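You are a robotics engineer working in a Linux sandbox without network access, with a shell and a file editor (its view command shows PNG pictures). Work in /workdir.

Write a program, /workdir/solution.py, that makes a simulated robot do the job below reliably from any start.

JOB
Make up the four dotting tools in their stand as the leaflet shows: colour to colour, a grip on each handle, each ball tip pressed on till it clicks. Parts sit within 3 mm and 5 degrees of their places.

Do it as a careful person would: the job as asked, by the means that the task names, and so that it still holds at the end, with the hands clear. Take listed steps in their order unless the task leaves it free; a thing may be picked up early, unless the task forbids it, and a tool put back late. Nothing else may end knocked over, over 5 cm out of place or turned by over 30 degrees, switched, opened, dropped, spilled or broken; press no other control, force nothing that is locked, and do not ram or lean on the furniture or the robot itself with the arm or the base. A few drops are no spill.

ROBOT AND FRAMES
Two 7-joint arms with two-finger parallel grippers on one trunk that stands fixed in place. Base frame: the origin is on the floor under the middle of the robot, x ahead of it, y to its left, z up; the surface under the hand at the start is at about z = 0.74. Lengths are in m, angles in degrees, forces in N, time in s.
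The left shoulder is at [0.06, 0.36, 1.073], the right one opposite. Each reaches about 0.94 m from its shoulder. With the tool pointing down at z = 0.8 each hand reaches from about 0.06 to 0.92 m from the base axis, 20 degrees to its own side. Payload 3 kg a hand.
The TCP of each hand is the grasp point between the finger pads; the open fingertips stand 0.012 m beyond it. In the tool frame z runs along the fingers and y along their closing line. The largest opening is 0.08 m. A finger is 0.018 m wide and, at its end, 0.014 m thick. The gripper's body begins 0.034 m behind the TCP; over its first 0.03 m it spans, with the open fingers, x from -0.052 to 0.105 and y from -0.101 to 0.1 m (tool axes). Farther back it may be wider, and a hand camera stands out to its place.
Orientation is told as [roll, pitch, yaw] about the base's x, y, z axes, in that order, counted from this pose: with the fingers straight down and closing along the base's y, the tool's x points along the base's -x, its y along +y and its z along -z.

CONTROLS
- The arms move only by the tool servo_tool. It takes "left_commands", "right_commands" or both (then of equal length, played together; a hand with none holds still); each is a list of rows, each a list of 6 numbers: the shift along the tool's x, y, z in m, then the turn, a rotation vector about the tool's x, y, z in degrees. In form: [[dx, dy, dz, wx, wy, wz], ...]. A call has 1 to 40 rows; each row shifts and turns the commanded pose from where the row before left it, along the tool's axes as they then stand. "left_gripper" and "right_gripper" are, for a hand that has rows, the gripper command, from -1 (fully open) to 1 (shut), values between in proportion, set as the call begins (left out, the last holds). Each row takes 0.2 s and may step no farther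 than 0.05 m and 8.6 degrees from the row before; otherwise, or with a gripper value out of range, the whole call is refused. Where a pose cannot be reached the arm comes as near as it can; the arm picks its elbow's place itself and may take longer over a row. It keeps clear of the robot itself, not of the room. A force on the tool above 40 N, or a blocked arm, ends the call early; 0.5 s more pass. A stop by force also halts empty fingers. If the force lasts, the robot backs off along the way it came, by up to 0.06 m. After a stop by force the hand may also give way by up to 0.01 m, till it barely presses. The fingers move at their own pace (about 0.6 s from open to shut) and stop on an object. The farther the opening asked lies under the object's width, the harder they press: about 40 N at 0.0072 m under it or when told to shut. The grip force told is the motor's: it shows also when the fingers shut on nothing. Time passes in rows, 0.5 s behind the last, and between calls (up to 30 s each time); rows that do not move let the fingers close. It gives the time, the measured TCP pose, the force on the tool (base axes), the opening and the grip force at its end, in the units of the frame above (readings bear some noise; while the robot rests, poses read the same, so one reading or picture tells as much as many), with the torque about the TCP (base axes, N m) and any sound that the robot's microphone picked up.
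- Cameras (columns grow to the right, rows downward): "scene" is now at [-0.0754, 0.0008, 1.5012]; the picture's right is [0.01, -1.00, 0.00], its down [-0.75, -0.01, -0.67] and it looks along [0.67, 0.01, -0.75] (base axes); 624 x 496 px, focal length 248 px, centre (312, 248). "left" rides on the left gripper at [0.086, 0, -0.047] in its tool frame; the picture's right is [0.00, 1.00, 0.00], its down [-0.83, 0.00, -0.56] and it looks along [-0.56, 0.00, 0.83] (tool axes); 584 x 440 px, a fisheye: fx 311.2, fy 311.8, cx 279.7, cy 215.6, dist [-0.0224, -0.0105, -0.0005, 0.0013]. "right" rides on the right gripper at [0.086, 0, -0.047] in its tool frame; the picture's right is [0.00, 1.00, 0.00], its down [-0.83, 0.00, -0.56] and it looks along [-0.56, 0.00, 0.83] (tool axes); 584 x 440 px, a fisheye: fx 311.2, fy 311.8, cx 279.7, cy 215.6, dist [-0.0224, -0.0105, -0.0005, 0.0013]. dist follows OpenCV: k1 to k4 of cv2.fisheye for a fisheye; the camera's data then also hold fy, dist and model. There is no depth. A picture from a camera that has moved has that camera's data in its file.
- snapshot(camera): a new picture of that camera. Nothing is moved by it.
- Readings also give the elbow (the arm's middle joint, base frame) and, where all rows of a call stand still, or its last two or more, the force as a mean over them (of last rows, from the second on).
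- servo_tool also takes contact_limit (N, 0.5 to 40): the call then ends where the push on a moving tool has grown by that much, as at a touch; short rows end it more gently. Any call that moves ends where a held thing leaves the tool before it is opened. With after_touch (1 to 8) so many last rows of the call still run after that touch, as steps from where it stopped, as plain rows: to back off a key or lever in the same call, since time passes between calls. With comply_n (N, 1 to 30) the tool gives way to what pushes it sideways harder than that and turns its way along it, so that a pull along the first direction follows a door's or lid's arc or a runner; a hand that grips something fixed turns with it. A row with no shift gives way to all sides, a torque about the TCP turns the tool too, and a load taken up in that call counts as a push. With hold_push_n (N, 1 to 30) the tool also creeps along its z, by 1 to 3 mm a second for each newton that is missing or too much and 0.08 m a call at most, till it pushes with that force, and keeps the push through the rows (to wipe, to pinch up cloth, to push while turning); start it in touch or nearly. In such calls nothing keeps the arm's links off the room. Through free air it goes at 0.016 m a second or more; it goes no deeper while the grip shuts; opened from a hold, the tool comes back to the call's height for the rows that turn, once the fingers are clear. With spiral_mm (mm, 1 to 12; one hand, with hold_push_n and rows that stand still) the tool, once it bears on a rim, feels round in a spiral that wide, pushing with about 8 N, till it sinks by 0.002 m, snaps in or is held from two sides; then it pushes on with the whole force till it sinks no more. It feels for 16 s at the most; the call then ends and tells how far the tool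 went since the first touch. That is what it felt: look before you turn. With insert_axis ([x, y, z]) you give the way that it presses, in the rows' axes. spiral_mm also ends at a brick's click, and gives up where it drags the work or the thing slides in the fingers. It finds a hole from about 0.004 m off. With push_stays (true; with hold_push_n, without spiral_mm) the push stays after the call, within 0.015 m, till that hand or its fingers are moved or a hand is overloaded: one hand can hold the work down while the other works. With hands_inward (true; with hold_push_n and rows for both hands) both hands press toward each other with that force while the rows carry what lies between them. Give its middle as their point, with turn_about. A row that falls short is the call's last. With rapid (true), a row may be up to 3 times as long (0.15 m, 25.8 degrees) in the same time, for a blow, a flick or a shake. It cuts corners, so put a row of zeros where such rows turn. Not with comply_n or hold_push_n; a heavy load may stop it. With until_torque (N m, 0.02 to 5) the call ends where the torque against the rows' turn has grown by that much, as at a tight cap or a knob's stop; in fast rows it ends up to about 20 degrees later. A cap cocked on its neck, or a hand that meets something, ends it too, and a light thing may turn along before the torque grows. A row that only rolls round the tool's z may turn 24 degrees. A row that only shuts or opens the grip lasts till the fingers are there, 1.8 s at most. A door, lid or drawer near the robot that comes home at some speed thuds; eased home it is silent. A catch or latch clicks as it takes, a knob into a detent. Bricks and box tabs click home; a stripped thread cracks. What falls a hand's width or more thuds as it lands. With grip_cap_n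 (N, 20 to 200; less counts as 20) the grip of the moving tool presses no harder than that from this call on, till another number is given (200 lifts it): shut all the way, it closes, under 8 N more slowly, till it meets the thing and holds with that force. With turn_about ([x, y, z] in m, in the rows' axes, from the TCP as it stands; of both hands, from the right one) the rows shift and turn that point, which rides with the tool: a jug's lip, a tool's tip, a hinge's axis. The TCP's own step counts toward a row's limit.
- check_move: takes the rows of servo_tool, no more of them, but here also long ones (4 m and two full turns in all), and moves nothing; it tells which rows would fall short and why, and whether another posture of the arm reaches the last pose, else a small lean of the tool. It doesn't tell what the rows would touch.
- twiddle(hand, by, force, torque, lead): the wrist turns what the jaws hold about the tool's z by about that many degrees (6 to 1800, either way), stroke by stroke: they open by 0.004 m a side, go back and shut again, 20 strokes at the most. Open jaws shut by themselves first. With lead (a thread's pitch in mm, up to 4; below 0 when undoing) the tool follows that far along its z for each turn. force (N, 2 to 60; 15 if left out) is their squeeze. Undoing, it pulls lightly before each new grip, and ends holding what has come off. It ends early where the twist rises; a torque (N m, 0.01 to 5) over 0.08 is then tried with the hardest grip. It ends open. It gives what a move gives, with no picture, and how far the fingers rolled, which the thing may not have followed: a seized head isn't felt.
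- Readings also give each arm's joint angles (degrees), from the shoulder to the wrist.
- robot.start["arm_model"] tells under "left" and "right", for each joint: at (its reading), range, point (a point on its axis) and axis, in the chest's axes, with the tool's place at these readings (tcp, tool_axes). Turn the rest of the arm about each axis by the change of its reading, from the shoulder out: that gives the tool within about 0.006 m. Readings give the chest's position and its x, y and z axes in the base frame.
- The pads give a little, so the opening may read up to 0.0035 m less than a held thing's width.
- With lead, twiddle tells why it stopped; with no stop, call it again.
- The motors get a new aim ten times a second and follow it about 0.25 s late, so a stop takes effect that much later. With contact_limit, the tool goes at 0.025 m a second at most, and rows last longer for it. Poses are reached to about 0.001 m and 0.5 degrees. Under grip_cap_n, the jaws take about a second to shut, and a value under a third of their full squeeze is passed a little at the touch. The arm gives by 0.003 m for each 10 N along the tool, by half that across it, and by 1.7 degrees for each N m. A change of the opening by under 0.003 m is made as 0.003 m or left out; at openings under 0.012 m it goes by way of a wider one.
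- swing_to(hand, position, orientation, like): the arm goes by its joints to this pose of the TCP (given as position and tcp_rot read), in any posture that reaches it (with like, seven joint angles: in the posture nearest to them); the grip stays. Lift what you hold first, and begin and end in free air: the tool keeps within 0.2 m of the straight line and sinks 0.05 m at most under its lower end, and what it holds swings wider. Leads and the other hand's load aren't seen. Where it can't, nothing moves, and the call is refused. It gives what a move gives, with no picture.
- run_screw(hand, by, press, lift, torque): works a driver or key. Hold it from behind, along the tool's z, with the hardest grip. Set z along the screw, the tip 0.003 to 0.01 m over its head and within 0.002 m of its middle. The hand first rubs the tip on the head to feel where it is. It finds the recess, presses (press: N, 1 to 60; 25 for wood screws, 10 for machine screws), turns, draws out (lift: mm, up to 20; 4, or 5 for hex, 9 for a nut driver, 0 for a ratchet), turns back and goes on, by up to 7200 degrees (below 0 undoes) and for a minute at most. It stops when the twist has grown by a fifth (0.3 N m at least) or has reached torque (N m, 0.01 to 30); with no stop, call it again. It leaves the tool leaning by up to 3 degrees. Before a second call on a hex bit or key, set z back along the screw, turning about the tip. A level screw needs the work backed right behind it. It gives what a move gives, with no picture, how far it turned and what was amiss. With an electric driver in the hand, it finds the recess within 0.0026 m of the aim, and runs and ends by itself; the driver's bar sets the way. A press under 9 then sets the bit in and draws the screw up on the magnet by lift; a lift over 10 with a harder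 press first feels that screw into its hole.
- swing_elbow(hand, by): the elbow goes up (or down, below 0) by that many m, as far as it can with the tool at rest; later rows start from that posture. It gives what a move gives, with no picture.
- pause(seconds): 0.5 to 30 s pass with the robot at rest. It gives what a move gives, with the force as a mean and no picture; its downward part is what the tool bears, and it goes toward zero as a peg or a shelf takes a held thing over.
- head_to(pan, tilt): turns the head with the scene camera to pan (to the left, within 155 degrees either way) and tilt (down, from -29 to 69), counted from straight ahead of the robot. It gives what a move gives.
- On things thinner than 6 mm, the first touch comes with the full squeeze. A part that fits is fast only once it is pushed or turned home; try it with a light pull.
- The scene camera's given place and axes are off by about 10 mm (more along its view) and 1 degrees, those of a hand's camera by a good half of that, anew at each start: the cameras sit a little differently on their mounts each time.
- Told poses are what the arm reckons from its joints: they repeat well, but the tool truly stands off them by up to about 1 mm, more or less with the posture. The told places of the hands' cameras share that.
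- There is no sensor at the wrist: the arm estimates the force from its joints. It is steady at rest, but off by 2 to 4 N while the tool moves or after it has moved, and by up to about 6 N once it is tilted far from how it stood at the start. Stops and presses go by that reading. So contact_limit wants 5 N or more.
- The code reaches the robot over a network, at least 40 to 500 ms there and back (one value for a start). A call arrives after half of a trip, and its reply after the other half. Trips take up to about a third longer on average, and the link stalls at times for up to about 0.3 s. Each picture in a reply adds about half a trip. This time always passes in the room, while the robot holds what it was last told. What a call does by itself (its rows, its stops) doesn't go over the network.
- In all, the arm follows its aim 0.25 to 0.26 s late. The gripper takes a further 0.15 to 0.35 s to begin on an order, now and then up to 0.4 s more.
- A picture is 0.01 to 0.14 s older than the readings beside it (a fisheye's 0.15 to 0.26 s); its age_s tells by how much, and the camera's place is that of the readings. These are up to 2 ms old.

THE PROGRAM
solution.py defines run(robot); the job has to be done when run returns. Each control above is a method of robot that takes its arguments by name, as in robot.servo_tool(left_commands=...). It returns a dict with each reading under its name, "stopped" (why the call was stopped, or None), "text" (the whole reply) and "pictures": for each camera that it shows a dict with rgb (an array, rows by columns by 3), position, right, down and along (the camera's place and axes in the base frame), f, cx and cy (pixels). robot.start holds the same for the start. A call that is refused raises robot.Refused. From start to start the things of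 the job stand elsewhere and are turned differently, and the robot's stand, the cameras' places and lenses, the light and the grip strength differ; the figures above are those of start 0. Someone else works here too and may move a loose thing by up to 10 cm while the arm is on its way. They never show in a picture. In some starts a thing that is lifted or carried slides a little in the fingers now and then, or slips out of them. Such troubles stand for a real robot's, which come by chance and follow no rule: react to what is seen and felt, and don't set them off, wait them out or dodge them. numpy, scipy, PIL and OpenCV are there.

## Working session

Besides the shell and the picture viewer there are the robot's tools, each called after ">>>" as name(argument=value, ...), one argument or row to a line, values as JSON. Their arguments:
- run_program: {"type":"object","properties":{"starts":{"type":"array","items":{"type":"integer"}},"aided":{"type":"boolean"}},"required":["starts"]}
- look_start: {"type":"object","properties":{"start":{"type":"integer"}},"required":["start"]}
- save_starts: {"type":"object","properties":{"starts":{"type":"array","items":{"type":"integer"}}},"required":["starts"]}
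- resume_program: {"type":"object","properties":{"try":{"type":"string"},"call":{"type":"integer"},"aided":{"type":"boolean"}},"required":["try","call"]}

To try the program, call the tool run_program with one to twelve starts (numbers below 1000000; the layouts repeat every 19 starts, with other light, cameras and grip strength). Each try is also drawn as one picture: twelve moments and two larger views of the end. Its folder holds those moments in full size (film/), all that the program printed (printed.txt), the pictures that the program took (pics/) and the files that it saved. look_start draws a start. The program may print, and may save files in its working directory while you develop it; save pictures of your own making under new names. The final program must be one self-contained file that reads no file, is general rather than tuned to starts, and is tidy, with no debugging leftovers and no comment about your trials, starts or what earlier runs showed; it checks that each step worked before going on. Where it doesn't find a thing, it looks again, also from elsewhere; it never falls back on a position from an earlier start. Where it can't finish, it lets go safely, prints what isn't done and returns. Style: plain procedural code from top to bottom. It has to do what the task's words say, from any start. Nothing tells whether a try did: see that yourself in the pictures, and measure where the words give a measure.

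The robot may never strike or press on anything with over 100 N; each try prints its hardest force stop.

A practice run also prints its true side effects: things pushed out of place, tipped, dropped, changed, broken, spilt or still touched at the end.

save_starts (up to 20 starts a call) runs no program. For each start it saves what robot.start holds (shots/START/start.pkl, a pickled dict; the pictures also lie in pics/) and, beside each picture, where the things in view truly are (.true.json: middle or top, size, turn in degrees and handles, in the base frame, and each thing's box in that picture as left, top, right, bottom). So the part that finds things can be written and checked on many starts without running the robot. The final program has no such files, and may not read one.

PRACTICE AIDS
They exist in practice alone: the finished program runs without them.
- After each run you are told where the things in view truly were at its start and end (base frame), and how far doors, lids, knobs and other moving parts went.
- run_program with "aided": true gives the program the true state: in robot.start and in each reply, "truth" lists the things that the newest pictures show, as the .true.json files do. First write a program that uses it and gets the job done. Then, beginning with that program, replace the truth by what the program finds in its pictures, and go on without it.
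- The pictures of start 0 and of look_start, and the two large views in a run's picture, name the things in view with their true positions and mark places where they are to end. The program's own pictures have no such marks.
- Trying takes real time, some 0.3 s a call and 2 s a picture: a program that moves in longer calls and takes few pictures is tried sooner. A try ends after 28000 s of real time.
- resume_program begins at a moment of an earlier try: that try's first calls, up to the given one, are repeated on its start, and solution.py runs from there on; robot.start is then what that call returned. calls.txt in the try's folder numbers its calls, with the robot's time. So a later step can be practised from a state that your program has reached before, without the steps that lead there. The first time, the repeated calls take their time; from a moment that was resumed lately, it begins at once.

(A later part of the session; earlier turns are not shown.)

View /workdir/pics/a.png

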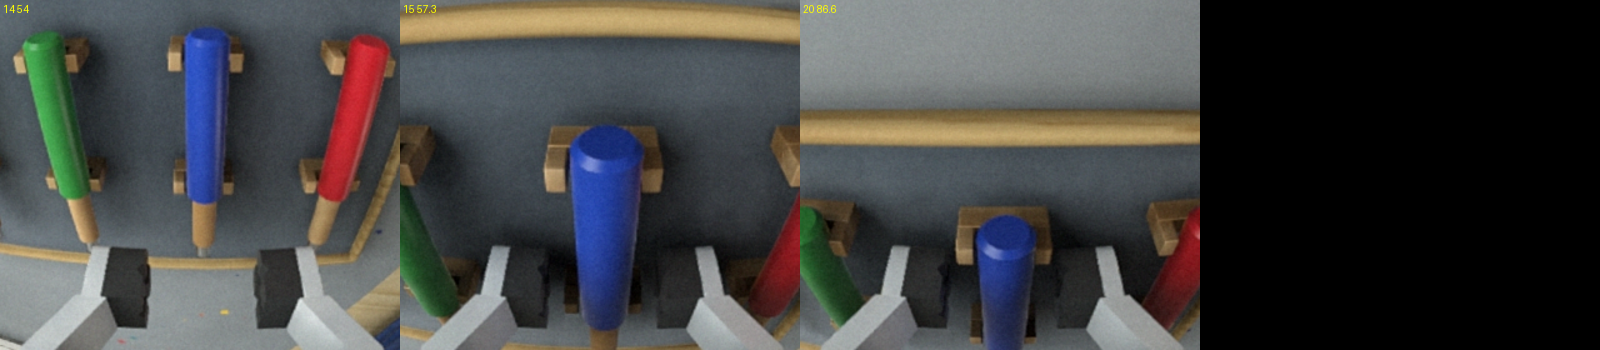

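```bash
cd /workdir; ls; wc -l src/*.py; cat src/g_job.py
```

```text
aided1.py
aided2.py
body.py
build.sh
data.py
dev.py
e1.py
e2.py
e3.py
e4.py
e5.py
e6.py
ed.py
exp_cap.py
exp_drop.py
exp_off.py
exp_slip.py
fk.py
geo.py
jstat.py
layouts.pkl
lib.py
lib0.py
mont.py
mounts.pkl
o1.txt
o2.txt
o3.txt
pics
runs
shots
show.py
slipcheck.py
solution.py
spots.pkl
src
src_v1
src_v2
src_v3
src_v4
st1.py
st2.py
st3.py
standfit.py
start0
t1.py
t10.py
t11.py
t12.py
t13.py
t14.py
t15.py
t16.py
t17.py
t18.py
t19.py
t2.py
t20.py
t21.py
t22.py
t23.py
t24.py
t25.py
t26.py
t27.py
t28.py
t29.py
t3.py
t30.py
t31.py
t32.py
t33.py
t34.py
t35.py
t36.py
t37.py
t38.py
t39.py
t4.py
t40.py
t41.py
t42.py
t43.py
t44.py
t5.py
t6.py
t7.py
t8.py
t9.py
tab.py
wide.pkl
zoom.py
  101 src/a_head.py
   67 src/b_camera.py
  109 src/c_stand.py
  150 src/d_outline.py
  172 src/e_spot.py
  268 src/f_motion.py
  627 src/g_job.py
 1494 total

# ---------------------------------------------------------------- finding things

def within_reach(hand, place, reach):
    way = (place - shoulder(hand))[:2]
    return place[:2] - unit(way) * max(0, np.linalg.norm(way) - reach)


def lookouts(*likely):
    """Pairs of views over the table: first over the likely places, then ever farther from the first of them."""
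    places = [np.clip(place[:2], LOOKOUTS.min(0), LOOKOUTS.max(0) + [0.1, 0]) for place in likely]
    places += sorted(LOOKOUTS, key=lambda place: apart(place, likely[0]))
    for number, place in enumerate(places):
        if any(apart(place, earlier) < 0.04 for earlier in places[:number]):
            continue
        hand = "left" if place[1] > 0 else "right"
        if S["hold"] and place[1] * SIDE[S["hold"]["hand"]] > -0.1:
            hand = S["hold"]["hand"]
        park(OTHER[hand])
        views = []
        for offset in SIDE[hand] * np.array([(0.02, 0.055), (-0.02, -0.055)]):
            position = np.r_[within_reach(hand, np.r_[np.minimum(place + offset, 0.76), 0], 0.73), 0.98 if S["hold"] else 0.96]
            travel(hand, position, [0, 15, 0], height=0.96)
            views.append(look(hand))
        yield views, place


def view_stand_from(hand, place, swing, aside, height):
    """A view of the stand from about over that place, with the hand turned by swing and set aside."""
    park(OTHER[hand])
    yaw = bearing(place - shoulder(hand))
    position = within_reach(hand, place, 0.75) + aside * heading(yaw + 90)[:2]
    travel(hand, np.r_[position, height], [0, 0, yaw + swing], height=height)
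    return look(hand)


def search_stand(hand, near):
    for views, place in lookouts(near):
        for view in views:
            guess = stand_guess(view, place, 0.35)
            if guess is not None:
                found = find_stand(view_stand_from(hand, guess[:3], 0, 0, 0.98 if S["hold"] else CRUISE), guess, 0.15)
                if found:
                    S["stand"] = found[0]
                    return
    raise Setback("the stand is not to be found")


def track_stand(view):
    found = fit_stand(view, S["stand"]) or find_stand(view, S["stand"], 0.25)
    if found:
        S["stand"] = found[0]
    return bool(found)


def calibrate(hand):
    """Learns from the stand's dots how this hand's camera sits on its mount."""
    for _ in range(3):
        sightings = []
        for swing, aside in ((-65, 0), (0, 0.05), (0, -0.05), (65, 0)):
            view = view_stand_from(hand, S["stand"][:3], swing, aside, 0.9)
            found = find_stand(view, S["stand"], 0.25)
            if found:
                sightings.append((view, found[1], found[2]))
                stand = found[0]
        if sightings:
            mount, stand, misfit = solve_mount(sightings, stand)
            if misfit < 0.6:
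                S["mount"][hand], S["stand"] = mount, stand
                if len(sightings) == 4:
                    return
        search_stand(hand, S["stand"][:3])
    raise Setback(f"the {hand} camera's views of the stand do not agree")


def sightings_of(kind, colour):
    """Loose parts of this sort, each with the views that show it: clear ones as they come, doubtful ones last."""
    doubtful = []
    for views, place in lookouts(S["near"], S["tray"][kind], S["stand"]):
        parts = spot(views, kind, colour, np.r_[place, TRAY_FLOOR], 0.24)
        if S["failed"] and over_stand(np.r_[place, 0], 0.12):
            parts += spot(views, kind, colour, np.r_[S["stand"][:2], STAND_TOP], 0.14)
        for part in sorted(parts, key=lambda part: apart(middle(part), S["near"])):
            tried = sum(apart(middle(part), failed) < 0.03 for failed, _ in S["failed"])
            clear = part["match"] > max(CLEAR[kind], 0 if is_upright(part) else CLEAR_LYING) + 0.05 * tried
            if clear and abs(part["base"][1]) < WORK_AREA + FRINGE:
                yield part, views
            elif abs(part["base"][1]) < WORK_AREA and part["base"][0] < leaflet_foot():
                doubtful.append((part, views))
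    yield from sorted(doubtful, key=lambda sighting: -sighting[0]["support"])


def obstacles_round(views, part):
    """The stand and the loose parts round this one, as balls."""
    sorts = [("grip", "grey")] + list(itertools.product(["handle", "tip"], COLOURS))
    others = [other for sort in sorts if sort != (part["kind"], part["colour"]) or sort[0] == "grip"
              for other in spot(views, *sort, np.r_[middle(part)[:2], TRAY_FLOOR], 0.13)]
    return np.concatenate([stand_obstacles()] + [obstacle(other) for other in others if apart(middle(other), middle(part)) > 0.012])


# ---------------------------------------------------------------- picking up
# A grasp is a dict: hand, tilt, yaw, its way, and its share, which tells where on a lying part it acts.
# The ways: "top" and "side" hold a standing or lying part well; a "pinch" or a "push" only gets it out into the open.

def over_lying(part, place, tilt):
    """Where the TCP goes for the fingers to reach down past this place on a lying part's axis."""
    floor = STAND_TOP if middle(part)[2] > STAND_TOP else TABLE
    return np.r_[place[:2], max(place[2] - LYING_GRASP[part["kind"]][1], floor + 0.0015) + fingertips(tilt)]


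def side_pose(part, yaw, share=0):
    place = along(part, LYING_GRASP[part["kind"]][0] + share * length(part))
    return over_lying(part, place, 0), np.array([0, 0, yaw + (bearing(part["axis"]) - yaw + 180) % 360 - 180])


def pinch_pose(part, tilt, yaw, share):
    """The pose that straddles a lying part at any yaw, and the opening that this takes."""
    frame, heights = axes([0, 0, yaw]), np.linspace(0.0002, length(part) - 0.0002, 40)[:, None]
    flank = radius_at(part, heights) * unit(np.cross(UP, part["axis"]))
    edge = np.concatenate([along(part, heights) + flank, along(part, heights) - flank]) @ frame
    x = edge[:, 0].min() + share * np.ptp(edge[:, 0])
    _, y, z = edge[np.abs(edge[:, 0] - x) < 0.012].T
    place = frame @ [x, (y.min() + y.max()) / 2, z.mean()]
    return over_lying(part, place, tilt), np.array([0, tilt, yaw]), np.ptp(y) + 0.009


def push_pose(part, tilt, yaw, share):
    """The pose with the shut fingers off one end of a lying part and clear of the stand's side, and the push from there."""
    way = heading(bearing(part["axis"]) + 180 * share)
    aside = np.cross(UP, way) * np.sign(np.cross(UP, way) @ (middle(part) - S["stand"][:3]))
    place = along(part, share * length(part)) - 0.021 * way + 0.008 * aside
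    return over_lying(part, place, tilt), np.array([0, tilt, yaw]), PUSH * way


def grasp_pose(part, grasp):
    """The hand's position, angles and opening for this grasp."""
    tilt, yaw, share = grasp["tilt"], grasp["yaw"], grasp["share"]
    if grasp["way"] == "top":
        return *upright_pose(part["base"], top_hold(part["kind"], tilt), yaw), OPEN
    if grasp["way"] == "side":
        return *side_pose(part, yaw, share), OPEN
    if grasp["way"] == "pinch":
        return pinch_pose(part, tilt, yaw, share)
    return *push_pose(part, tilt, yaw, share)[:2], 0


def cheapest_taking(hand, kind, placing):
    """The cost and tilt with which this hand best takes a part out of the other one."""
    return min((placing[hand, tilt], tilt) for tilt in (TILTS if kind == "handle" else [0]))


def lying_cost(hand, part, balls, position, angles, opening=OPEN):
    """The cost of a pose at a lying part: the camera should see it on the way down, and the fingers meet no wood."""
    cost = pose_cost(hand, position, angles, balls, opening)
    if cost == np.inf:
        return cost
    eye = position + UP * 0.05 + axes(angles) @ CAMERA
    sight = middle(part) + np.outer(np.linspace(0.12, 0.8, 14), eye - middle(part))
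    blind = (np.linalg.norm(sight[:, None] - balls[:, :3], axis=2) < balls[:, 3]).any()
    x, y, _ = np.abs((S["wood"] - position) @ axes([0, 0, angles[2]])).T
    return cost + 6 * blind + min(12, 1.5 * np.sum((x < 0.011) & (y < opening / 2 + 0.016)))


def top_grasps(hand, part, placing, balls):
    for tilt in TILTS + BACK_TILTS:
        cost, (_, angles) = best_yaw(hand, part["base"], top_hold(part["kind"], tilt), balls)
        cost += min(placing.get((hand, tilt), np.inf), RELAY_COST + abs(tilt) / 15 + 2 * (tilt < 0))
        yield cost, part, dict(hand=hand, way="top", tilt=tilt, yaw=angles[2], share=0)


def side_grasps(hand, part, placing, balls):
    onward = min(RELAY_COST, cheapest_taking(OTHER[hand], part["kind"], placing)[0])
    ways_round = [part, end_for_end(part)] if part["kind"] == "grip" else [part]
    shares = np.arange(-0.2, 0.17, 0.04) if part["kind"] == "handle" else [0]
    for turned, share, turns in itertools.product(ways_round, shares, (-360, 0, 360)):
        yaw = bearing(turned["axis"]) + turns
        cost = lying_cost(hand, turned, balls, *side_pose(turned, yaw, share)) + onward + 8 * abs(share)
        yield cost, turned, dict(hand=hand, way="side", tilt=0, yaw=yaw, share=share)


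def pinches(hand, part, balls):
    """Pinches are the more doubtful the more askew, wide, tilted or far from the part's thick stretch they are."""
    heights = np.linspace(0, length(part), 40)
    bulk = along(part, np.average(heights, weights=radius_at(part, heights) ** 2))
    shares = np.linspace(0, 1, 13 if part["kind"] == "handle" else 7)
    for tilt, skew, share in itertools.product(PINCH_TILTS, np.arange(-360, 361, 22.5), shares):
        yaw = bearing(part["axis"]) + skew
        position, angles, opening = pinch_pose(part, tilt, yaw, share)
        if opening < (0.04 if part["kind"] == "handle" else 0.06):
            doubt = 3 * abs(np.sin(np.radians(2 * skew))) + 2 * (opening > 0.043) + abs(tilt) / 20
            doubt += 5 * apart(position, bulk) / length(part)
            cost = lying_cost(hand, part, balls, position, angles, opening) + RELAY_COST + 1 + doubt
            yield cost, part, dict(hand=hand, way="pinch", tilt=tilt, yaw=yaw, share=share)


def pushes(hand, part, balls):
    for tilt, skew, share in itertools.product(PINCH_TILTS, (-270, -90, 90, 270), (0, 1)):
        yaw = bearing(part["axis"]) + skew
        position, angles, push = push_pose(part, tilt, yaw, share)
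        cost = max(lying_cost(hand, part, balls, position + gone * push, angles, 0) for gone in (0, 0.3, 0.6, 1))
        inward = push @ (S["stand"][:3] - middle(part)) > 0
        yield cost + 2 * RELAY_COST + 6 * inward, part, dict(hand=hand, way="push", tilt=tilt, yaw=yaw, share=share)


def choose_grasp(part, colour, balls):
    """The cheapest way to take this part toward its seat: its cost, the part and the grasp."""
    placing, grasps = placing_costs(part["kind"], colour), top_grasps if is_upright(part) else side_grasps
    options = [option for hand in SIDE for option in grasps(hand, part, placing, balls)]
    if not is_upright(part) and part["match"] > CLEAR_LYING and min(option[0] for option in options) > RELAY_COST + 1:
        for hand in SIDE:
            options += pinches(hand, part, balls)
            options += pushes(hand, part, balls) if over_stand(middle(part), 0.03) else []
    return min(options, key=lambda option: option[0])


def close_in(part, grasp):
    """Brings the hand over a sighted part. Gives the part as it shows from there, and the views."""
    hand, kind = grasp["hand"], part["kind"]
    park(OTHER[hand])
    position, angles, opening = grasp_pose(part, grasp)
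    travel(hand, np.r_[position[:2], max(0.905, position[2] + 0.1)], angles, opening)
    views = [look(hand)]
    wary = dict(contact_limit=12) if S["failed"] else {}
    if move(hand, [(position + UP * 0.05, angles)] * 2, step=0.025, **wary):
        raise Setback(f"the hand met something over the {kind}")
    views.append(look(hand))
    part = fit_loose(views, part, 0.002)
    rivals = [fit_loose(views, guess, 0.003) for guess in tip_guesses(part["colour"], along(part, 0.008))] if kind == "tip" else []
    part = max([part] + [rival for rival in rivals if rival["axis"] @ part["axis"] < 0.9], key=lambda fit: fit["support"])
    if not shows(views[-1], part) or part["stray"] > 5:
        raise Setback(f"the {kind} is no longer where it was seen")
    return part, views


def take(part, grasp, views):
    """Comes down on a part and lifts it. A lying one is pinched even if a finger rests on a tray's rim."""
    hand, kind = grasp["hand"], part["kind"]
    position, angles, opening = grasp_pose(part, grasp)
    settle(hand, position + UP * 0.035, angles)
    shift(hand, position - measured(hand)[0], step=0.005, contact_limit=10)
    short = measured(hand)[0][2] - position[2]
    if short > (0.003 if is_upright(part) else 0.01):
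        raise Setback(f"the hand met something beside the {kind}")
    views.append(look(hand))
    part = fit_loose(views, part, 0.001)
    if fit_still(views[-1], part) < FAINT[kind]:
        raise Setback(f"the {kind} is not between the fingers")
    close_on(hand, part, makeshift=grasp["way"] == "pinch" or short > 0.003 or 0.25 < abs(part["axis"][2]) < 0.7)
    shift(hand, UP * 0.05, step=0.02)
    check_hold(look(hand))


def push_clear(part, grasp):
    """Pushes a part lengthwise along the stand, toward where the fingers can get round it."""
    hand = grasp["hand"]
    position, angles, push = push_pose(part, grasp["tilt"], grasp["yaw"], grasp["share"])
    settle(hand, position + UP * 0.035, angles)
    if shift(hand, position - measured(hand)[0], step=0.005, contact_limit=8) or shift(hand, push, step=0.005, contact_limit=8):
        S["failed"].append((position, angles))
    shift(hand, UP * 0.06, step=0.02)


def close_on(hand, part, makeshift=False):
    """Shuts the fingers, checks the width, and notes how the part sits between them."""
    opening = opening_of(hand)
    set_jaws(hand, 0)
    hold = to_tool(hand, part)
    height = -hold["base"] @ hold["axis"]
    widths = [2 * radius_at(part, height + np.linspace(-0.009, 0.009, 19)).max()]
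    if makeshift:
        widths += [2 * radius_at(part, 0.01), length(part)]
    if not any(width - 0.003 < opening_of(hand) < width + 0.001 for width in widths):
        set_jaws(hand, opening)
< truncated lines 375-405 >
...     return
    part, pivot = to_room(hand, hold), -hold["base"] @ hold["axis"]
    closing = axes(measured(hand)[1])[:, 1]
    sideways, down = np.cross(closing, part["axis"]), -across(closing, UP)[:, 0]
    fits = []
    for drop in np.arange(-0.003 - max(0, pivot - hold["grasped"]), 0.022, 0.003):
        slid = dict(part, base=part["base"] + drop * down)
        fits.append((0.06, fit_part([view], slid, sideways, [0.0005, 0.0012, 0.0015, 0.02, 0.005], pivot - drop * down @ part["axis"])))
    nudges = [sign * np.eye(5)[k] for k in (0, 2, 3) for sign in (-1, 1)] + [np.zeros(5)]
    fits.append((0.16, fit_part([view], part, sideways, [0.003, 0.0012, 0.004, 0.1, 0.01], pivot, nudges)))
    fits = [(doubt, fit) for doubt, fit in fits if fit["match"] > CLEAR[hold["kind"]]]
    fits.append((0, fit_part([view], part, sideways, [0.0003, 0.0012, 0.0003, 0.006, 0.005], pivot)))
    S["hold"] = to_tool(hand, max(fits, key=lambda option: option[1]["match"] - option[0])[1])


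def held_from_above():
    return S["hold"]["axis"][2] < -0.6 and not S["hold"]["makeshift"]


def holds_well():
    """Whether the held part still sits deep enough between the pads to be seated."""
    hold = S["hold"]
    slid = -hold["base"] @ hold["axis"] - hold["grasped"]
    return (not hold["makeshift"] and hold["doubts"] < 2 and abs(opening_of(hold["hand"]) - hold["width"]) < 0.0015
            and slid < {"handle": 0.025, "grip": 0.011, "tip": 0.005}[hold["kind"]])


# ---------------------------------------------------------------- passing a part on

def hand_over(tilt):
    """One hand holds a part out by its side, upper end toward the other hand, which takes it from that end.

    The right hand holds it out almost level, which keeps its elbow away from the window. A grip or a tip is so short
    that the hands meet fingertip to finger, with their cameras on the outside.
    """
    giver, kind = S["hold"]["hand"], S["hold"]["kind"]
    taker = OTHER[giver]
    if giver == "right":
        meeting, offered = (0.04, 1.0), [0, -10, 90]
    else:
        meeting, offered = ((0, CRUISE), [0, -45, -90]) if kind == "handle" else ((0.04, 0.99), [0, -80, -90])
    park(taker)
    travel(giver, np.r_[np.clip(S["stand"][0] - 0.1, 0.5, 0.62), meeting], offered)
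    check_hold(look(giver))
    part = to_room(giver, S["hold"])
    if kind == "handle":
        angles = angles_of(across(-part["axis"], -heading(0)) @ turn([0, np.radians(tilt), 0]))
    else:
        angles = angles_of(across(*axes(offered).T[[0, 2]]))
    views = []
    for gap, slack in ((0.055, 0.003), (0.025, 0.001), (0, 0.001)):
        clear = (measured(giver)[0] - part["base"]) @ part["axis"] + FINGER_TO_FINGER
        pose = along(part, max(GRASP_HEIGHT[kind], clear) + gap), angles
        if not views:
            travel(taker, pose[0] + 0.05 * part["axis"], angles, OPEN, height=0.96)
        move(taker, [pose, pose], step=0.02)
        views.append(look(taker))
        nudges = [np.zeros(5)] + [sign * np.eye(5)[k] for k in range(3) for sign in (-1, 1)]
        part = fit_part(views, part, heading(0), [slack, slack, slack, 0.008, 0.015], 0.6 * length(part), nudges)
        if part["match"] < 1.3 * FAINT[kind] or opening_of(giver) < 0.001:
            raise Setback(f"the {kind} is not where it was held out")
    close_on(taker, part)
    set_jaws(giver, 0.035)
    shift(giver, -0.06 * axes(offered)[:, 2])
    check_hold(look(taker))
    park(giver)


def free_spot(hand, half):
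    """A bare patch of the table near the stand that this hand reaches, and if possible the other one too."""
    for views, place in lookouts(np.array([S["stand"][0] - 0.06, 0.0])):
        options = []
        for x, y in itertools.product(np.arange(-0.24, 0.03, 0.02) + S["stand"][0], np.arange(-0.24, 0.25, 0.02)):
            centre = np.array([x, y, TABLE])
            cost = strain(hand, centre + UP * 0.02, [0, 0, 0]) + min(12, strain(OTHER[hand], centre + UP * 0.02, [0, 0, 0]))
            if cost < np.inf and x > 0.48 and not over_stand(centre, 0.075):
                for view in views:
                    pixels = project(view, plane_grid(centre, half, 0.002))
                    patch = cv2.medianBlur(np.log(sample(view["rgb"], pixels) + 8), 5)
                    edges = cv2.morphologyEx(patch, cv2.MORPH_GRADIENT, np.ones((3, 3))).max(2) > 0.12
                    cost += 50 * (edges | ~in_picture(view, pixels)).mean()
                options.append((cost, x, y))
        if options:
            return np.r_[min(options)[1:], TABLE]
    raise Setback("there is no free spot on the table")


def laying_pose(hand, taker, place):
    """The pose that lays a part held by its side there, turned so that the taker can get it."""
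    hold, balls = S["hold"], stand_obstacles()
    tilt, options = np.clip(hold["tilt"], 0, 30), []
    for yaw in range(-180, 181, 15):
        angles = np.array([0, tilt, yaw])
        frame = axes(angles)
        hanging = -min(frame[2] @ hold["base"], frame[2] @ along(hold, length(hold)))
        position = np.r_[(place - frame @ middle(hold))[:2], TABLE + max(fingertips(tilt) + 0.002, hanging + 0.007)]
        laid = lying(hold["kind"], hold["colour"], place, length(hold) / 2, bearing(frame @ hold["axis"]))
        again = min(pose_cost(taker, *side_pose(laid, bearing(laid["axis"]) + turns), balls) for turns in (-360, 0, 360))
        options.append((pose_cost(hand, position, angles, balls) + min(again, 100), position, angles))
    return min(options, key=lambda option: option[0])[1:]


def set_down(taker):
    """Puts the held part on the table, where the taker can get it."""
    hand = S["hold"]["hand"]
    place = free_spot(hand, 0.065 if S["hold"]["kind"] == "handle" else 0.045)
    check_hold(look(hand))
    if held_from_above():
        position, angles = best_yaw(hand, place, S["hold"], stand_obstacles())[1]
    else:
        position, angles = laying_pose(hand, taker, place)
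    travel(hand, position + UP * 0.025, angles)
    if not shift(hand, -UP * 0.019, step=0.003, contact_limit=6):
        shift(hand, -UP * 0.04, step=0.001, contact_limit=6)
    S["near"] = place
    let_go(hand)


def let_go(hand):
    set_jaws(hand, max(OPEN, S["hold"]["opening"]))
    S["hold"] = None
    position, angles = S["aim"][hand]
    move(hand, [(position + UP * 0.06, angles)] * 2, step=0.02)


# ---------------------------------------------------------------- seating a part

def fit_in_stand(views, kind, colour):
    """Fits a part where it should sit in the stand, with the play that it has there."""
    part = seated(kind, colour)
    if kind == "tip":
        return fit_part(views, part, heading(0), [0.0008, 0.0008, 0.0025, 0.01, 0.01], 0, [(0, 0, k, 0, 0) for k in (0, 1, 2)])
    return fit_part(views, part, heading(0), [0.0007, 0.0007, 0.0006, 0.007, 0.007], 0.014)


def shows_seated(views, kind, colour):
    track_stand(views[-1])
    fit = fit_in_stand(views, kind, colour)
    return (fit["match"] > 1.2 * FAINT[kind] and np.mean([paint_share(view, fit) for view in views]) > 0.65
            and (fit["base"] - seated(kind, colour)["base"])[2] < 0.003)


def views_of_hole(colour):
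    place = hole(S["stand"], colour)
    hand = "left" if place[1] > 0 else "right"
    return [view_stand_from(hand, place, swing, 0, CRUISE) for swing in (-40, 40)]


def height_over_seat(hand, colour):
    return (to_room(hand, S["hold"])["base"] - seated(S["hold"]["kind"], colour)["base"])[2]


def line_up(hand, colour, yaw):
    """Brings the held part near, and gives the pose that has it just over its hole or pin, by what the camera shows of both."""
    kind, views = S["hold"]["kind"], []
    while len(views) < 2:
        before = hole(S["stand"], colour)
        base = before + UP * (ENTRY[kind] + 0.02 if views else 0.12)
        position, angles = upright_pose(base, S["hold"], yaw)
        if views:
            move(hand, [(np.r_[position[:2], S["aim"][hand][0][2]], angles), (position, angles), (position, angles)], step=0.025)
        else:
            travel(hand, position, angles, height=max(CRUISE, position[2]))
        views.append(look(hand))
        check_hold(views[-1])
        if not holds_well():
            raise Setback(f"the {kind} has slid in the fingers")
        if not track_stand(views[-1]) and len(views) == 1:
            search_stand(hand, before)
        if apart(hole(S["stand"], colour), before) > 0.012:
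            raise Setback("the stand has been moved")
    target = hole(S["stand"], colour)
    if kind != "handle":
        below = fit_in_stand(views, KINDS[KINDS.index(kind) - 1], colour)
        if below["match"] < FAINT[below["kind"]]:
            raise Setback(f"the {colour} {below['kind']} does not show in the stand")
        target = np.r_[along(below, length(below))[:2], target[2]]
    return upright_pose(target + UP * (ENTRY[kind] + 0.004), S["hold"], yaw)


def slide_home(hand, colour, position, angles):
    """Lowers a handle into its hole or a grip down a handle's neck, till it rests. On a rim it feels round for the way in."""
    settle(hand, position, angles)
    for attempt in range(4):
        if attempt == 2:
            move(hand, [S["aim"][hand]] * 3, hold_push_n=8, spiral_mm=4, insert_axis=(-axes(angles)[2]).tolist())
        else:
            shift(hand, -UP * (height_over_seat(hand, colour) + 0.005), step=0.004, contact_limit=8)
        if height_over_seat(hand, colour) < (0.012 if attempt else 0.004):
            return
    raise Setback(f"the {S['hold']['kind']} does not go down")


def press_home(hand, colour, position, angles):
    """Presses a tip onto its pin till it clicks. If it only bears on the pin's end, it is lifted and tried a little aside."""
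    clicks, blocked = S["clicks"], np.inf
    for radius, angle in TAPS:
        settle(hand, position + radius * heading(angle), angles)
        unloaded = push_on(hand)
        shift(hand, -UP * (height_over_seat(hand, colour) + 0.003), step=0.004, contact_limit=8)
        if height_over_seat(hand, colour) < blocked - 0.0015:
            blocked = height_over_seat(hand, colour)
            for _ in range(8):
                if push_on(hand) - unloaded < (5 if S["clicks"] > clicks else CLICK_FORCE):
                    shift(hand, -UP * 0.002, step=0.002, grip_cap_n=200)
        if S["clicks"] > clicks:
            return
        if height_over_seat(hand, colour) < -0.002:
            break
    S["hold"]["doubts"] += 1
    raise Setback("the tip does not click")


def seat(colour, yaw):
    hand, kind = S["hold"]["hand"], S["hold"]["kind"]
    park(OTHER[hand])
    position, angles = line_up(hand, colour, yaw)
    if kind == "tip":
        press_home(hand, colour, position, angles)
    else:
        slide_home(hand, colour, position, angles)
    let_go(hand)
    if not shows_seated([look(hand)], kind, colour):
        raise Setback(f"the {kind} does not show in its place")


# ---------------------------------------------------------------- the job

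def bring(kind, colour):
    """Takes a part from wherever it is, passing it on as needed, and seats it."""
    for _ in range(12):
        hold = S["hold"]
        if not hold:
            pick_up(kind, colour)
            continue
        hand = hold["hand"]
        if not holds_well():
            set_down(hand)
            continue
        if held_from_above():
            cost, pose = best_yaw(hand, seated(kind, colour)["base"], hold, stand_obstacles(colour))
            if cost < 2 * RELAY_COST:
                return seat(colour, pose[1][2])
        else:
            cost, tilt = cheapest_taking(OTHER[hand], kind, placing_costs(kind, colour))
            if cost < RELAY_COST or kind != "handle":
                hand_over(tilt)
                continue
        set_down(OTHER[hand])
    raise Setback(f"neither hand can bring the {kind} to its place")


def recover():
    """After a setback: frees the hands and notes what they still hold."""
    S["reply"] = S["robot"].pause(seconds=1.5)
    if S["hold"]:
        S["hold"]["doubts"] += 1
        if opening_of(S["hold"]["hand"]) < 0.001:
            S["near"], S["hold"] = measured(S["hold"]["hand"])[0], None
    for hand in sorted(SIDE, key=lambda hand: bool(S["hold"]) and hand == S["hold"]["hand"]):
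        position, angles = S["aim"][hand]
        try:
            if not S["hold"] or S["hold"]["hand"] != hand:
                set_jaws(hand, OPEN)
            if apart(position, PARKED * [1, SIDE[hand], 1]) > 0.02 or position[2] < 0.9:
                S["failed"].append((position, angles))
                shift(hand, -0.04 * axes(angles)[:, 2] if position[2] > 0.9 else UP * 0.04, step=0.01)
            park(hand)
        except (Setback, S["robot"].Refused):
            swing_back(hand)


def abandon(hand):
    """Puts down a part that cannot be seated: on a free spot, or else right under the parked hand."""
    try:
        set_down(hand)
    except (Setback, S["robot"].Refused):
        recover()
    if S["hold"]:
        shift(hand, -UP * 0.3, step=0.002, contact_limit=6)
        let_go(hand)


def fit_on(kind, colour):
    S["near"], S["failed"], brought = S["tray"][kind], [], False
    for _ in range(ATTEMPTS):
        try:
            if not (brought and not S["hold"] and shows_seated(views_of_hole(colour), kind, colour)):
                bring(kind, colour)
            S["fitted"][colour].append(kind)
            return
        except (Setback, S["robot"].Refused) as setback:
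            print(f"{colour} {kind}: {setback}")
            brought = brought or any(over_stand(measured(hand)[0], 0.01) for hand in SIDE)
            recover()
    if S["hold"]:
        abandon(S["hold"]["hand"])


def run(robot):
    S.clear()
    S.update(robot=robot, reply=robot.start, aim={}, hold=None, stand=None, clicks=0, failed=[],
             mount={hand: np.zeros(6) for hand in SIDE}, fitted={colour: [] for colour in COLOURS})
    for hand in SIDE:
        S["aim"][hand] = measured(hand)
    try:
        for hand in ("right", "left"):
            park(hand)
        search_stand("left", np.array([0.66, 0.05]))
        for hand in SIDE:
            calibrate(hand)
        S["tray"] = {kind: np.array([S["stand"][0] - 0.07, 0.28 if kind == "handle" else -0.28]) for kind in KINDS}
        for step, kind in enumerate(KINDS):
            for colour in sorted(COLOURS, key=lambda colour: -apart(hole(S["stand"], colour), shoulder("right"))) * 2:
                if len(S["fitted"][colour]) == step:
                    fit_on(kind, colour)
        for colour, fitted in S["fitted"].items():
            while 0 < len(fitted) < len(KINDS) and not shows_seated(views_of_hole(colour), fitted[-1], colour):
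                fitted.pop()
    except (Setback, robot.Refused) as setback:
        print("Stopped:", setback)
    recover()
    missing = [f"{colour} {kind}" for colour in COLOURS for kind in KINDS if kind not in S["fitted"][colour]]
    print("Not done: " + ", ".join(missing) if missing else "All four tools are made up.")
```

```bash
cd /workdir; cat src/a_head.py src/f_motion.py
```

```text
"""Makes up four dotting tools in their stand: handles first, then grips, then ball tips.

Everything is found with the hands' cameras, which are first calibrated on the dots painted on the stand.
"""
import itertools

import cv2
import numpy as np
from scipy.optimize import least_squares
from scipy.spatial.transform import Rotation

UP = np.array([0.0, 0.0, 1.0])
TABLE = 0.74
TRAY_FLOOR = 0.744
SIDE = {"left": 1, "right": -1}
OTHER = {"left": "right", "right": "left"}
KINDS = ["handle", "grip", "tip"]
COLOURS = ["red", "yellow", "green", "blue"]
PURITY = {"red": (0.3, 0.55), "yellow": (0.35, 0.55), "green": (0.12, 0.3), "blue": (0.2, 0.4), "grey": (-0.36, -0.22)}

# The stand: four holes in a row, each in a painted flower of dots (count, ring radius, first angle, dot radius).
STAND_TOP = 0.778
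HOLE_PITCH = 0.06
FLOWER = [(12, 0.0115, 0, 0.0024), (12, 0.0185, 15, 0.0038)]

# The parts' turned outlines in mm: height, radius, and the surface up to the next row (1 is paint).
HANDLE = [(0, 0, 1), (0, 5.1, 1), (1.4, 6.5, 1), (61.8, 6.5, 1), (62.1, 6.2, 1), (62.1, 4.6, 0), (91.1, 4.6, 0),
          (92.4, 3.6, 0), (92.4, 3.1, 2), (100.3, 2.9, 2), (101, 2.2, 2), (101, 0, 2)]
GRIP = [(0, 0, 2), (0, 4.9, 0), (0, 8.8, 0), (28.8, 8.8, 0), (28.8, 4.9, 2), (28.8, 0, 2)]
TIP = [(0, 0, 2), (0, 3.5, 1), (0, 7.1, 1), (16.6, 7.1, 1), (16.6, 6.2, 0), (23, 2.0, 0), (33.7, 1.0, 0)]
TIP_STEM = 33.8
RIB_PITCH = 0.004
BALL_RADIUS = {"red": 1.5, "yellow": 2.5, "green": 4, "blue": 6}

# Over the stand's top: where a part's lower end sits, and where it meets its hole or pin.
SEAT = {"handle": -0.028, "grip": 0.034, "tip": 0.064}
ENTRY = {"handle": 0.0, "grip": 0.073, "tip": 0.073}
# How far from its lower end a standing part is held, and a lying one; how far the fingers reach under a lying one's axis.
GRASP_HEIGHT = {"handle": 0.08, "grip": 0.021, "tip": 0.015}
LYING_GRASP = {"handle": (0.032, 0.0085), "grip": (0.001, 0.007), "tip": (-0.003, 0.0055)}
# The share of a part's outline that shows in a clear view of it, and in a poor one.
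CLEAR = {"handle": 0.42, "grip": 0.48, "tip": 0.33}
CLEAR_LYING = 0.46
FAINT = {"handle": 0.25, "grip": 0.3, "tip": 0.22}
EDGE_NOISE = 1.5

# The arm's links, and boxes round the hand in the tool's frame.
UPPER_ARM, FOREARM, WRIST_OFFSET, WRIST_BACK = 0.3266, 0.3928, 0.088, 0.207
HAND_BOXES = np.array([((-0.02, -0.103, -0.1), (0.02, 0.103, -0.034)),
                       ((-0.053, -0.017, -0.087), (-0.02, 0.017, -0.046)),
                       ((0.02, -0.022, -0.075), (0.105, 0.022, -0.034)),
                       ((-0.05, -0.05, -0.25), (0.05, 0.05, -0.1))])
CAMERA = np.array([0.086, 0, -0.047])
HAND_CORNERS = np.array([corner for box in HAND_BOXES for corner in itertools.product(*box.T)])

# The window on the right: how near the hand may come to its sill and its frame, and the elbow to either.
SILL_Y, SILL_TOP, WINDOW_Y, ELBOW_Y = -0.495, 0.86, -0.54, -0.44

OPEN = 0.03
FINGER_TO_FINGER = 0.023
WORK_AREA, FRINGE = 0.44, 0.08
CRUISE = 0.93
PARKED = np.array([0.52, 0.39, 1.0])
PARKED_JOINTS = [0, -6, 0, 138, 0, 48, 0]
TILTS = [0, 10, 20, 30, 40]
BACK_TILTS = [-10, -20]
PINCH_TILTS = [-35, -18, 0, 20, 40, 60]
PUSH = 0.06
CLICK_FORCE = 14
TAPS = [(0, 0)] + [(radius, angle + first) for radius, first in ((0.0017, 0), (0.003, 30)) for angle in (180, 300, 60, 240, 0, 120)]
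RELAY_COST = 8
ATTEMPTS = 7
LOOKOUTS = np.array([(x, y) for x in (0.54, 0.74) for y in (-0.34, -0.12, 0.12, 0.38)])

S = {}


class Setback(Exception):
    """A step did not work."""


def unit(v):
    return v / (np.linalg.norm(v, axis=-1, keepdims=True) + 1e-12)


def turn(rotation_vector):
    return cv2.Rodrigues(np.asarray(rotation_vector, float))[0]


def heading(degrees):
    return np.array([np.cos(np.radians(degrees)), np.sin(np.radians(degrees)), 0.0])


def bearing(v):
    return np.degrees(np.arctan2(v[1], v[0]))


def apart(a, b):
    """The distance between two places, seen from above."""
    return np.linalg.norm(a[:2] - b[:2])


# ---------------------------------------------------------------- moving the arms
# A hand's pose is (position, [roll, pitch, yaw]). Yaw is counted on past 180, so it also tells how the wrist is wound.

def axes(angles):
    return Rotation.from_euler("xyz", angles, degrees=True).as_matrix() * [-1, 1, -1]


def angles_of(frame):
    return Rotation.from_matrix(frame * [-1, 1, -1]).as_euler("xyz", degrees=True)


def measured(hand):
    angles = np.array(S["reply"][hand + "_tcp_rot"], float)
    if hand in S["aim"]:
        angles[2] += 360 * np.round((S["aim"][hand][1][2] - angles[2]) / 360)
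    return np.array(S["reply"][hand + "_position"], float), angles


def opening_of(hand):
    return S["reply"][hand + "_grip_width"]


def push_on(hand):
    return S["reply"][hand + "_contact_force"][2]


def rows_between(start, goal, step):
    """Rows that carry the wrist along a straight line while the tool turns, each with the pose it leads to."""
    (p0, a0), (p1, a1) = start, goal
    z0, z1 = axes(a0)[:, 2], axes(a1)[:, 2]
    count = int(max(1, np.ceil(np.linalg.norm(p1 - p0) / step), np.ceil(np.abs(a1 - a0).max() / 8)))
    while True:
        rows, last, last_frame = [], p0, axes(a0)
        for share in np.arange(1, count + 1) / count:
            angles = a0 + share * (a1 - a0)
            frame = axes(angles)
            position = p0 + share * (p1 - p0) + WRIST_BACK * (frame[:, 2] - z0 - share * (z1 - z0)) * [1, 1, 0]
            row = np.r_[(position - last) @ last_frame, np.degrees(Rotation.from_matrix(last_frame.T @ frame).as_rotvec())]
            rows.append((row, (position, angles)))
            last, last_frame = position, frame
        if all(np.linalg.norm(row[:3]) <= 1.001 * step and np.linalg.norm(row[3:]) <= 8.3 for row, _ in rows):
            return rows
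        count += 1


def move(hand, poses, opening=None, step=0.035, **feel):
    """Goes through the poses. With options for feeling, tells whether it was stopped; without, a stop is a setback."""
    rows, last = [], S["aim"][hand]
    for position, angles in poses:
        goal = np.array(position, float), np.array(angles, float)
        rows += rows_between(last, goal, step)
        last = goal
    for first in range(0, len(rows), 40):
        batch = rows[first:first + 40]
        order = {hand + "_commands": [row.tolist() for row, _ in batch]}
        if opening is not None:
            order[hand + "_gripper"] = float(1 - opening / 0.04)
        reply = S["reply"] = S["robot"].servo_tool(**order, **feel)
        S["clicks"] += "heard: snap" in reply["text"]
        frame = axes(reply[hand + "_tcp_rot"])
        S["aim"][hand] = min((pose for _, pose in batch), key=lambda pose: np.linalg.norm(axes(pose[1]) - frame))
        wanted, reached = batch[-1][1], measured(hand)
        short = not feel and np.linalg.norm(reached[0] - wanted[0]) > 0.005
        if reply["stopped"] or short or "hold_push_n" in feel:
            S["aim"][hand] = reached
        else:
            S["aim"][hand] = wanted if feel else tuple(w + 0.25 * (r - w) for w, r in zip(wanted, reached))
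        if reply["stopped"]:
            if not feel:
                raise Setback(f"the {hand} hand was stopped: {reply['stopped']}")
            return True
    if not feel and np.linalg.norm(reached[0] - wanted[0]) > 0.02:
        raise Setback(f"the {hand} hand did not get there")
    return False


def shift(hand, by, **options):
    position, angles = S["aim"][hand]
    return move(hand, [(position + by, angles)], **options)


def set_jaws(hand, opening):
    move(hand, [S["aim"][hand]] * 3, opening)


def settle(hand, position, angles):
    """Comes down to a nearby pose in short steps, which take out what the joints' friction leaves."""
    move(hand, [(position + UP * 0.009, angles)], step=0.012)
    for height in (0.006, 0.003, 0):
        shift(hand, (position + UP * height - measured(hand)[0]) * [0.6, 0.6, 1], grip_cap_n=200)


def raise_elbow():
    """Swings the right elbow up if it has drifted out to the window's side."""
    position, angles = S["aim"]["right"]
    outward = heading(bearing(position - WRIST_BACK * axes(angles)[:, 2] - shoulder("right")) - 90)
    if (S["reply"]["right_elbow"] - shoulder("right")) @ outward > 0.07:
        S["reply"] = S["robot"].swing_elbow(hand="right", by=0.2)


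def travel(hand, position, angles, opening=None, height=CRUISE):
    """Goes up, over and down, and comes to rest there."""
    here, turned = S["aim"][hand]
    level = max(height, min(here[2], position[2]))
    if here[2] < level - 0.001:
        move(hand, [(np.r_[here[:2], level], turned)], opening)
    if hand == "right" and position[1] < min(here[1] - 0.02, -0.15):
        raise_elbow()
    move(hand, [(np.r_[position[:2], max(level, position[2])], angles), (position, angles), (position, angles)], opening)


def park(hand):
    place = PARKED * [1, SIDE[hand], 1]
    if np.linalg.norm(S["aim"][hand][0] - place) > 0.02:
        travel(hand, place, [0, 0, 0], height=0.96)
    if np.abs(np.subtract(S["reply"][hand + "_joint angles"], PARKED_JOINTS)).max() > 30:
        swing_back(hand)


def swing_back(hand):
    """Parks an arm by its joints, out of a posture that straight moves do not get it out of."""
    place = PARKED * [1, SIDE[hand], 1]
    try:
        S["reply"] = S["robot"].swing_to(hand=hand, position=place.tolist(), orientation=[0, 0, 0], like=PARKED_JOINTS)
    except S["robot"].Refused as refusal:
        print(f"The {hand} arm cannot be parked: {refusal}")
    else:
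        S["aim"][hand] = place, np.zeros(3)
        S["aim"][hand] = measured(hand)


def look(hand):
    view = make_view(S["robot"].snapshot(camera=hand)["pictures"][hand], S["mount"][hand])
    view["hands"] = [(measured(h)[0], axes(measured(h)[1]), opening_of(h)) for h in SIDE]
    return view


def to_tool(hand, part):
    position, angles = measured(hand)
    return dict(part, base=(part["base"] - position) @ axes(angles), axis=part["axis"] @ axes(angles))


def to_room(hand, part):
    position, angles = measured(hand)
    return dict(part, base=position + axes(angles) @ part["base"], axis=axes(angles) @ part["axis"])


# ---------------------------------------------------------------- choosing poses

def shoulder(hand):
    return np.array([0.06, 0.36 * SIDE[hand], 1.073])


def strain(hand, position, angles):
    """How awkward a pose is for the arm: infinite beyond its reach, its wrist's range or the room beside it."""
    frame = axes(angles)
    tool = frame[:, 2]
    span = position - WRIST_BACK * tool - shoulder(hand)
    distance = np.linalg.norm(span) - 0.08
    bend = np.arccos(np.clip((distance ** 2 + FOREARM ** 2 - UPPER_ARM ** 2) / (2 * distance * FOREARM), -1, 1))
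    plane = across(unit(span), -UP)
    forearm = plane @ [np.sin(bend + 0.21), 0, np.cos(bend + 0.21)]
    outward = across(tool, forearm)[:, 0]
    reach = np.linalg.norm(span - WRIST_OFFSET * outward)
    wrist_bend = np.degrees(np.arccos(forearm @ tool))
    wound = -SIDE[hand] * np.degrees(np.arctan2(outward @ frame[:, 1], -outward @ frame[:, 0]))
    wound += 360 * np.round(((angles[2] - bearing(span)) * SIDE[hand] - wound) / 360)
    swivel = np.interp(wound, [-170, -130, -80, -30], [70, 45, 30, 12]) + 45 * max(0, tool @ plane[:, 1]) * (wound < -60)
    elbow = shoulder(hand) + plane @ [0, -FOREARM * np.sin(bend) * np.sin(np.radians(swivel)), distance - FOREARM * np.cos(bend)]
    if not 0.24 < reach < 0.712 or not -200 < wound < 110 or position[1] * SIDE[hand] < -0.18:
        return np.inf
    return ((max(0, reach - 0.67) / 0.025) ** 2 + (max(0, 20 - wrist_bend) / 12) ** 2
            + (max(0, wound - 70, -160 - wound) / 22) ** 2 + abs(wound) / 200 + (max(0, ELBOW_Y - elbow[1]) / 0.008) ** 2)


def obstacle(part):
    """A part as a row of balls (x, y, z, radius)."""
    heights = np.arange(0.003, length(part), 0.004)
    return np.column_stack([along(part, heights[:, None]), np.maximum(radius_at(part, heights), 0.004)])


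def stand_obstacles(skip=None):
    """The stand, and what stands in it but for one colour, as balls."""
    top = [[*on_stand(S["stand"], np.array([x, y, -0.008])), 0.008]
           for x in np.linspace(-0.118, 0.118, 21) for y in np.linspace(-0.038, 0.026, 6)]
    tools = [obstacle(seated(kind, colour)) for colour in COLOURS for kind in S["fitted"][colour] if colour != skip]
    return np.concatenate([top] + tools)


def leaflet_foot():
    """The least x at which the leaflet may begin. It leans back from there."""
    return max(hole(S["stand"], colour)[0] for colour in COLOURS) + 0.075


def room_cost(position, frame):
    """How near the hand comes to the table, the window or the leaflet."""
    x, y, z = (position + HAND_CORNERS @ frame.T).T
    if z.min() < TABLE + 0.008:
        return np.inf
    trays = TABLE + 0.022 - z.min()
    window = (np.where(z < SILL_TOP, SILL_Y, WINDOW_Y) - y).max()
    leaflet = np.where(np.abs(y) < 0.28, x - leaflet_foot() - 0.5 * (z - TABLE), 0).max()
    return (max(0, trays) / 0.005) ** 2 + (max(0, window) / 0.012) ** 2 + min(3, (max(0, leaflet) / 0.015) ** 2)


def fingertips(tilt):
    """How far the fingers reach below the TCP."""
    return 0.012 * np.cos(np.radians(tilt)) + 0.009 * abs(np.sin(np.radians(tilt)))


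def finger_boxes(opening):
    """Boxes round the fingers, with the room that they sweep as they shut."""
    inner, outer = max(0, opening / 2 - 0.01), opening / 2
    boxes = np.array([((-0.011, inner, -0.034), (0.011, outer + 0.031, -0.008)), ((-0.009, inner, -0.008), (0.009, outer + 0.016, 0.012))])
    return np.concatenate([boxes, np.sort(boxes * [1, -1, 1], axis=1)])


def clearance(boxes, position, frame, balls):
    centres = (balls[:, :3] - position) @ frame
    outside = np.maximum(0, np.maximum(boxes[:, :1] - centres, centres - boxes[:, 1:]))
    return (np.linalg.norm(outside, axis=-1) - balls[:, 3]).min(initial=1)


def pose_cost(hand, position, angles, balls, opening=OPEN):
    """The strain of a pose, and more near an obstacle or near a pose that failed; infinite where it would touch."""
    cost, frame = strain(hand, position, angles), axes(angles)
    if cost == np.inf:
        return cost
    beside = balls[balls[:, 2] + balls[:, 3] > position[2] - fingertips(angles[1])]
    gap = min(clearance(HAND_BOXES, position, frame, balls), clearance(finger_boxes(opening), position, frame, beside))
    if gap < 0.002:
        return np.inf
    for place, turned in S["failed"]:
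        if np.linalg.norm(axes(turned) - frame) < 0.6:
            cost += 4 * max(0, 1 - apart(place, position) / 0.025)
    return cost + room_cost(position, frame) + (max(0, 0.012 - gap) / 0.005) ** 2


def best_yaw(hand, base, hold, balls):
    """The cheapest pose in which a part held like this stands upright with its base at that place: cost and pose."""
    poses = [upright_pose(base, hold, yaw) for yaw in range(-252, 253, 6)]
    return min(((pose_cost(hand, *pose, balls), pose) for pose in poses), key=lambda option: option[0])


def upright_pose(base, hold, yaw):
    x, y, z = hold["axis"] * [-1, 1, -1]
    angles = np.array([np.degrees(np.arctan2(y, z)), -np.degrees(np.arctan2(x, np.hypot(y, z))), yaw])
    return base - axes(angles) @ hold["base"], angles


def top_hold(kind, tilt):
    """A standing part in the tool's frame, when it is taken from above with the camera raised by tilt."""
    axis = axes([0, tilt, 0])[2]
    return dict(base=-max(GRASP_HEIGHT[kind], fingertips(tilt) + 0.002) * axis, axis=axis)


def seated(kind, colour):
    """The part as it is to end."""
    part = dict(kind=kind, colour="grey" if kind == "grip" else colour, base=hole(S["stand"], colour) + UP * SEAT[kind], axis=UP)
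    return dict(part, sunk=0.002 - SEAT[kind]) if kind == "handle" else part


def placing_costs(kind, colour):
    """For each hand and tilt of its hold, the cost of seating this part."""
    base, balls = seated(kind, colour)["base"], stand_obstacles(colour)
    return {(hand, tilt): best_yaw(hand, base, top_hold(kind, tilt), balls)[0] + tilt / 15 for hand in SIDE for tilt in TILTS}
```

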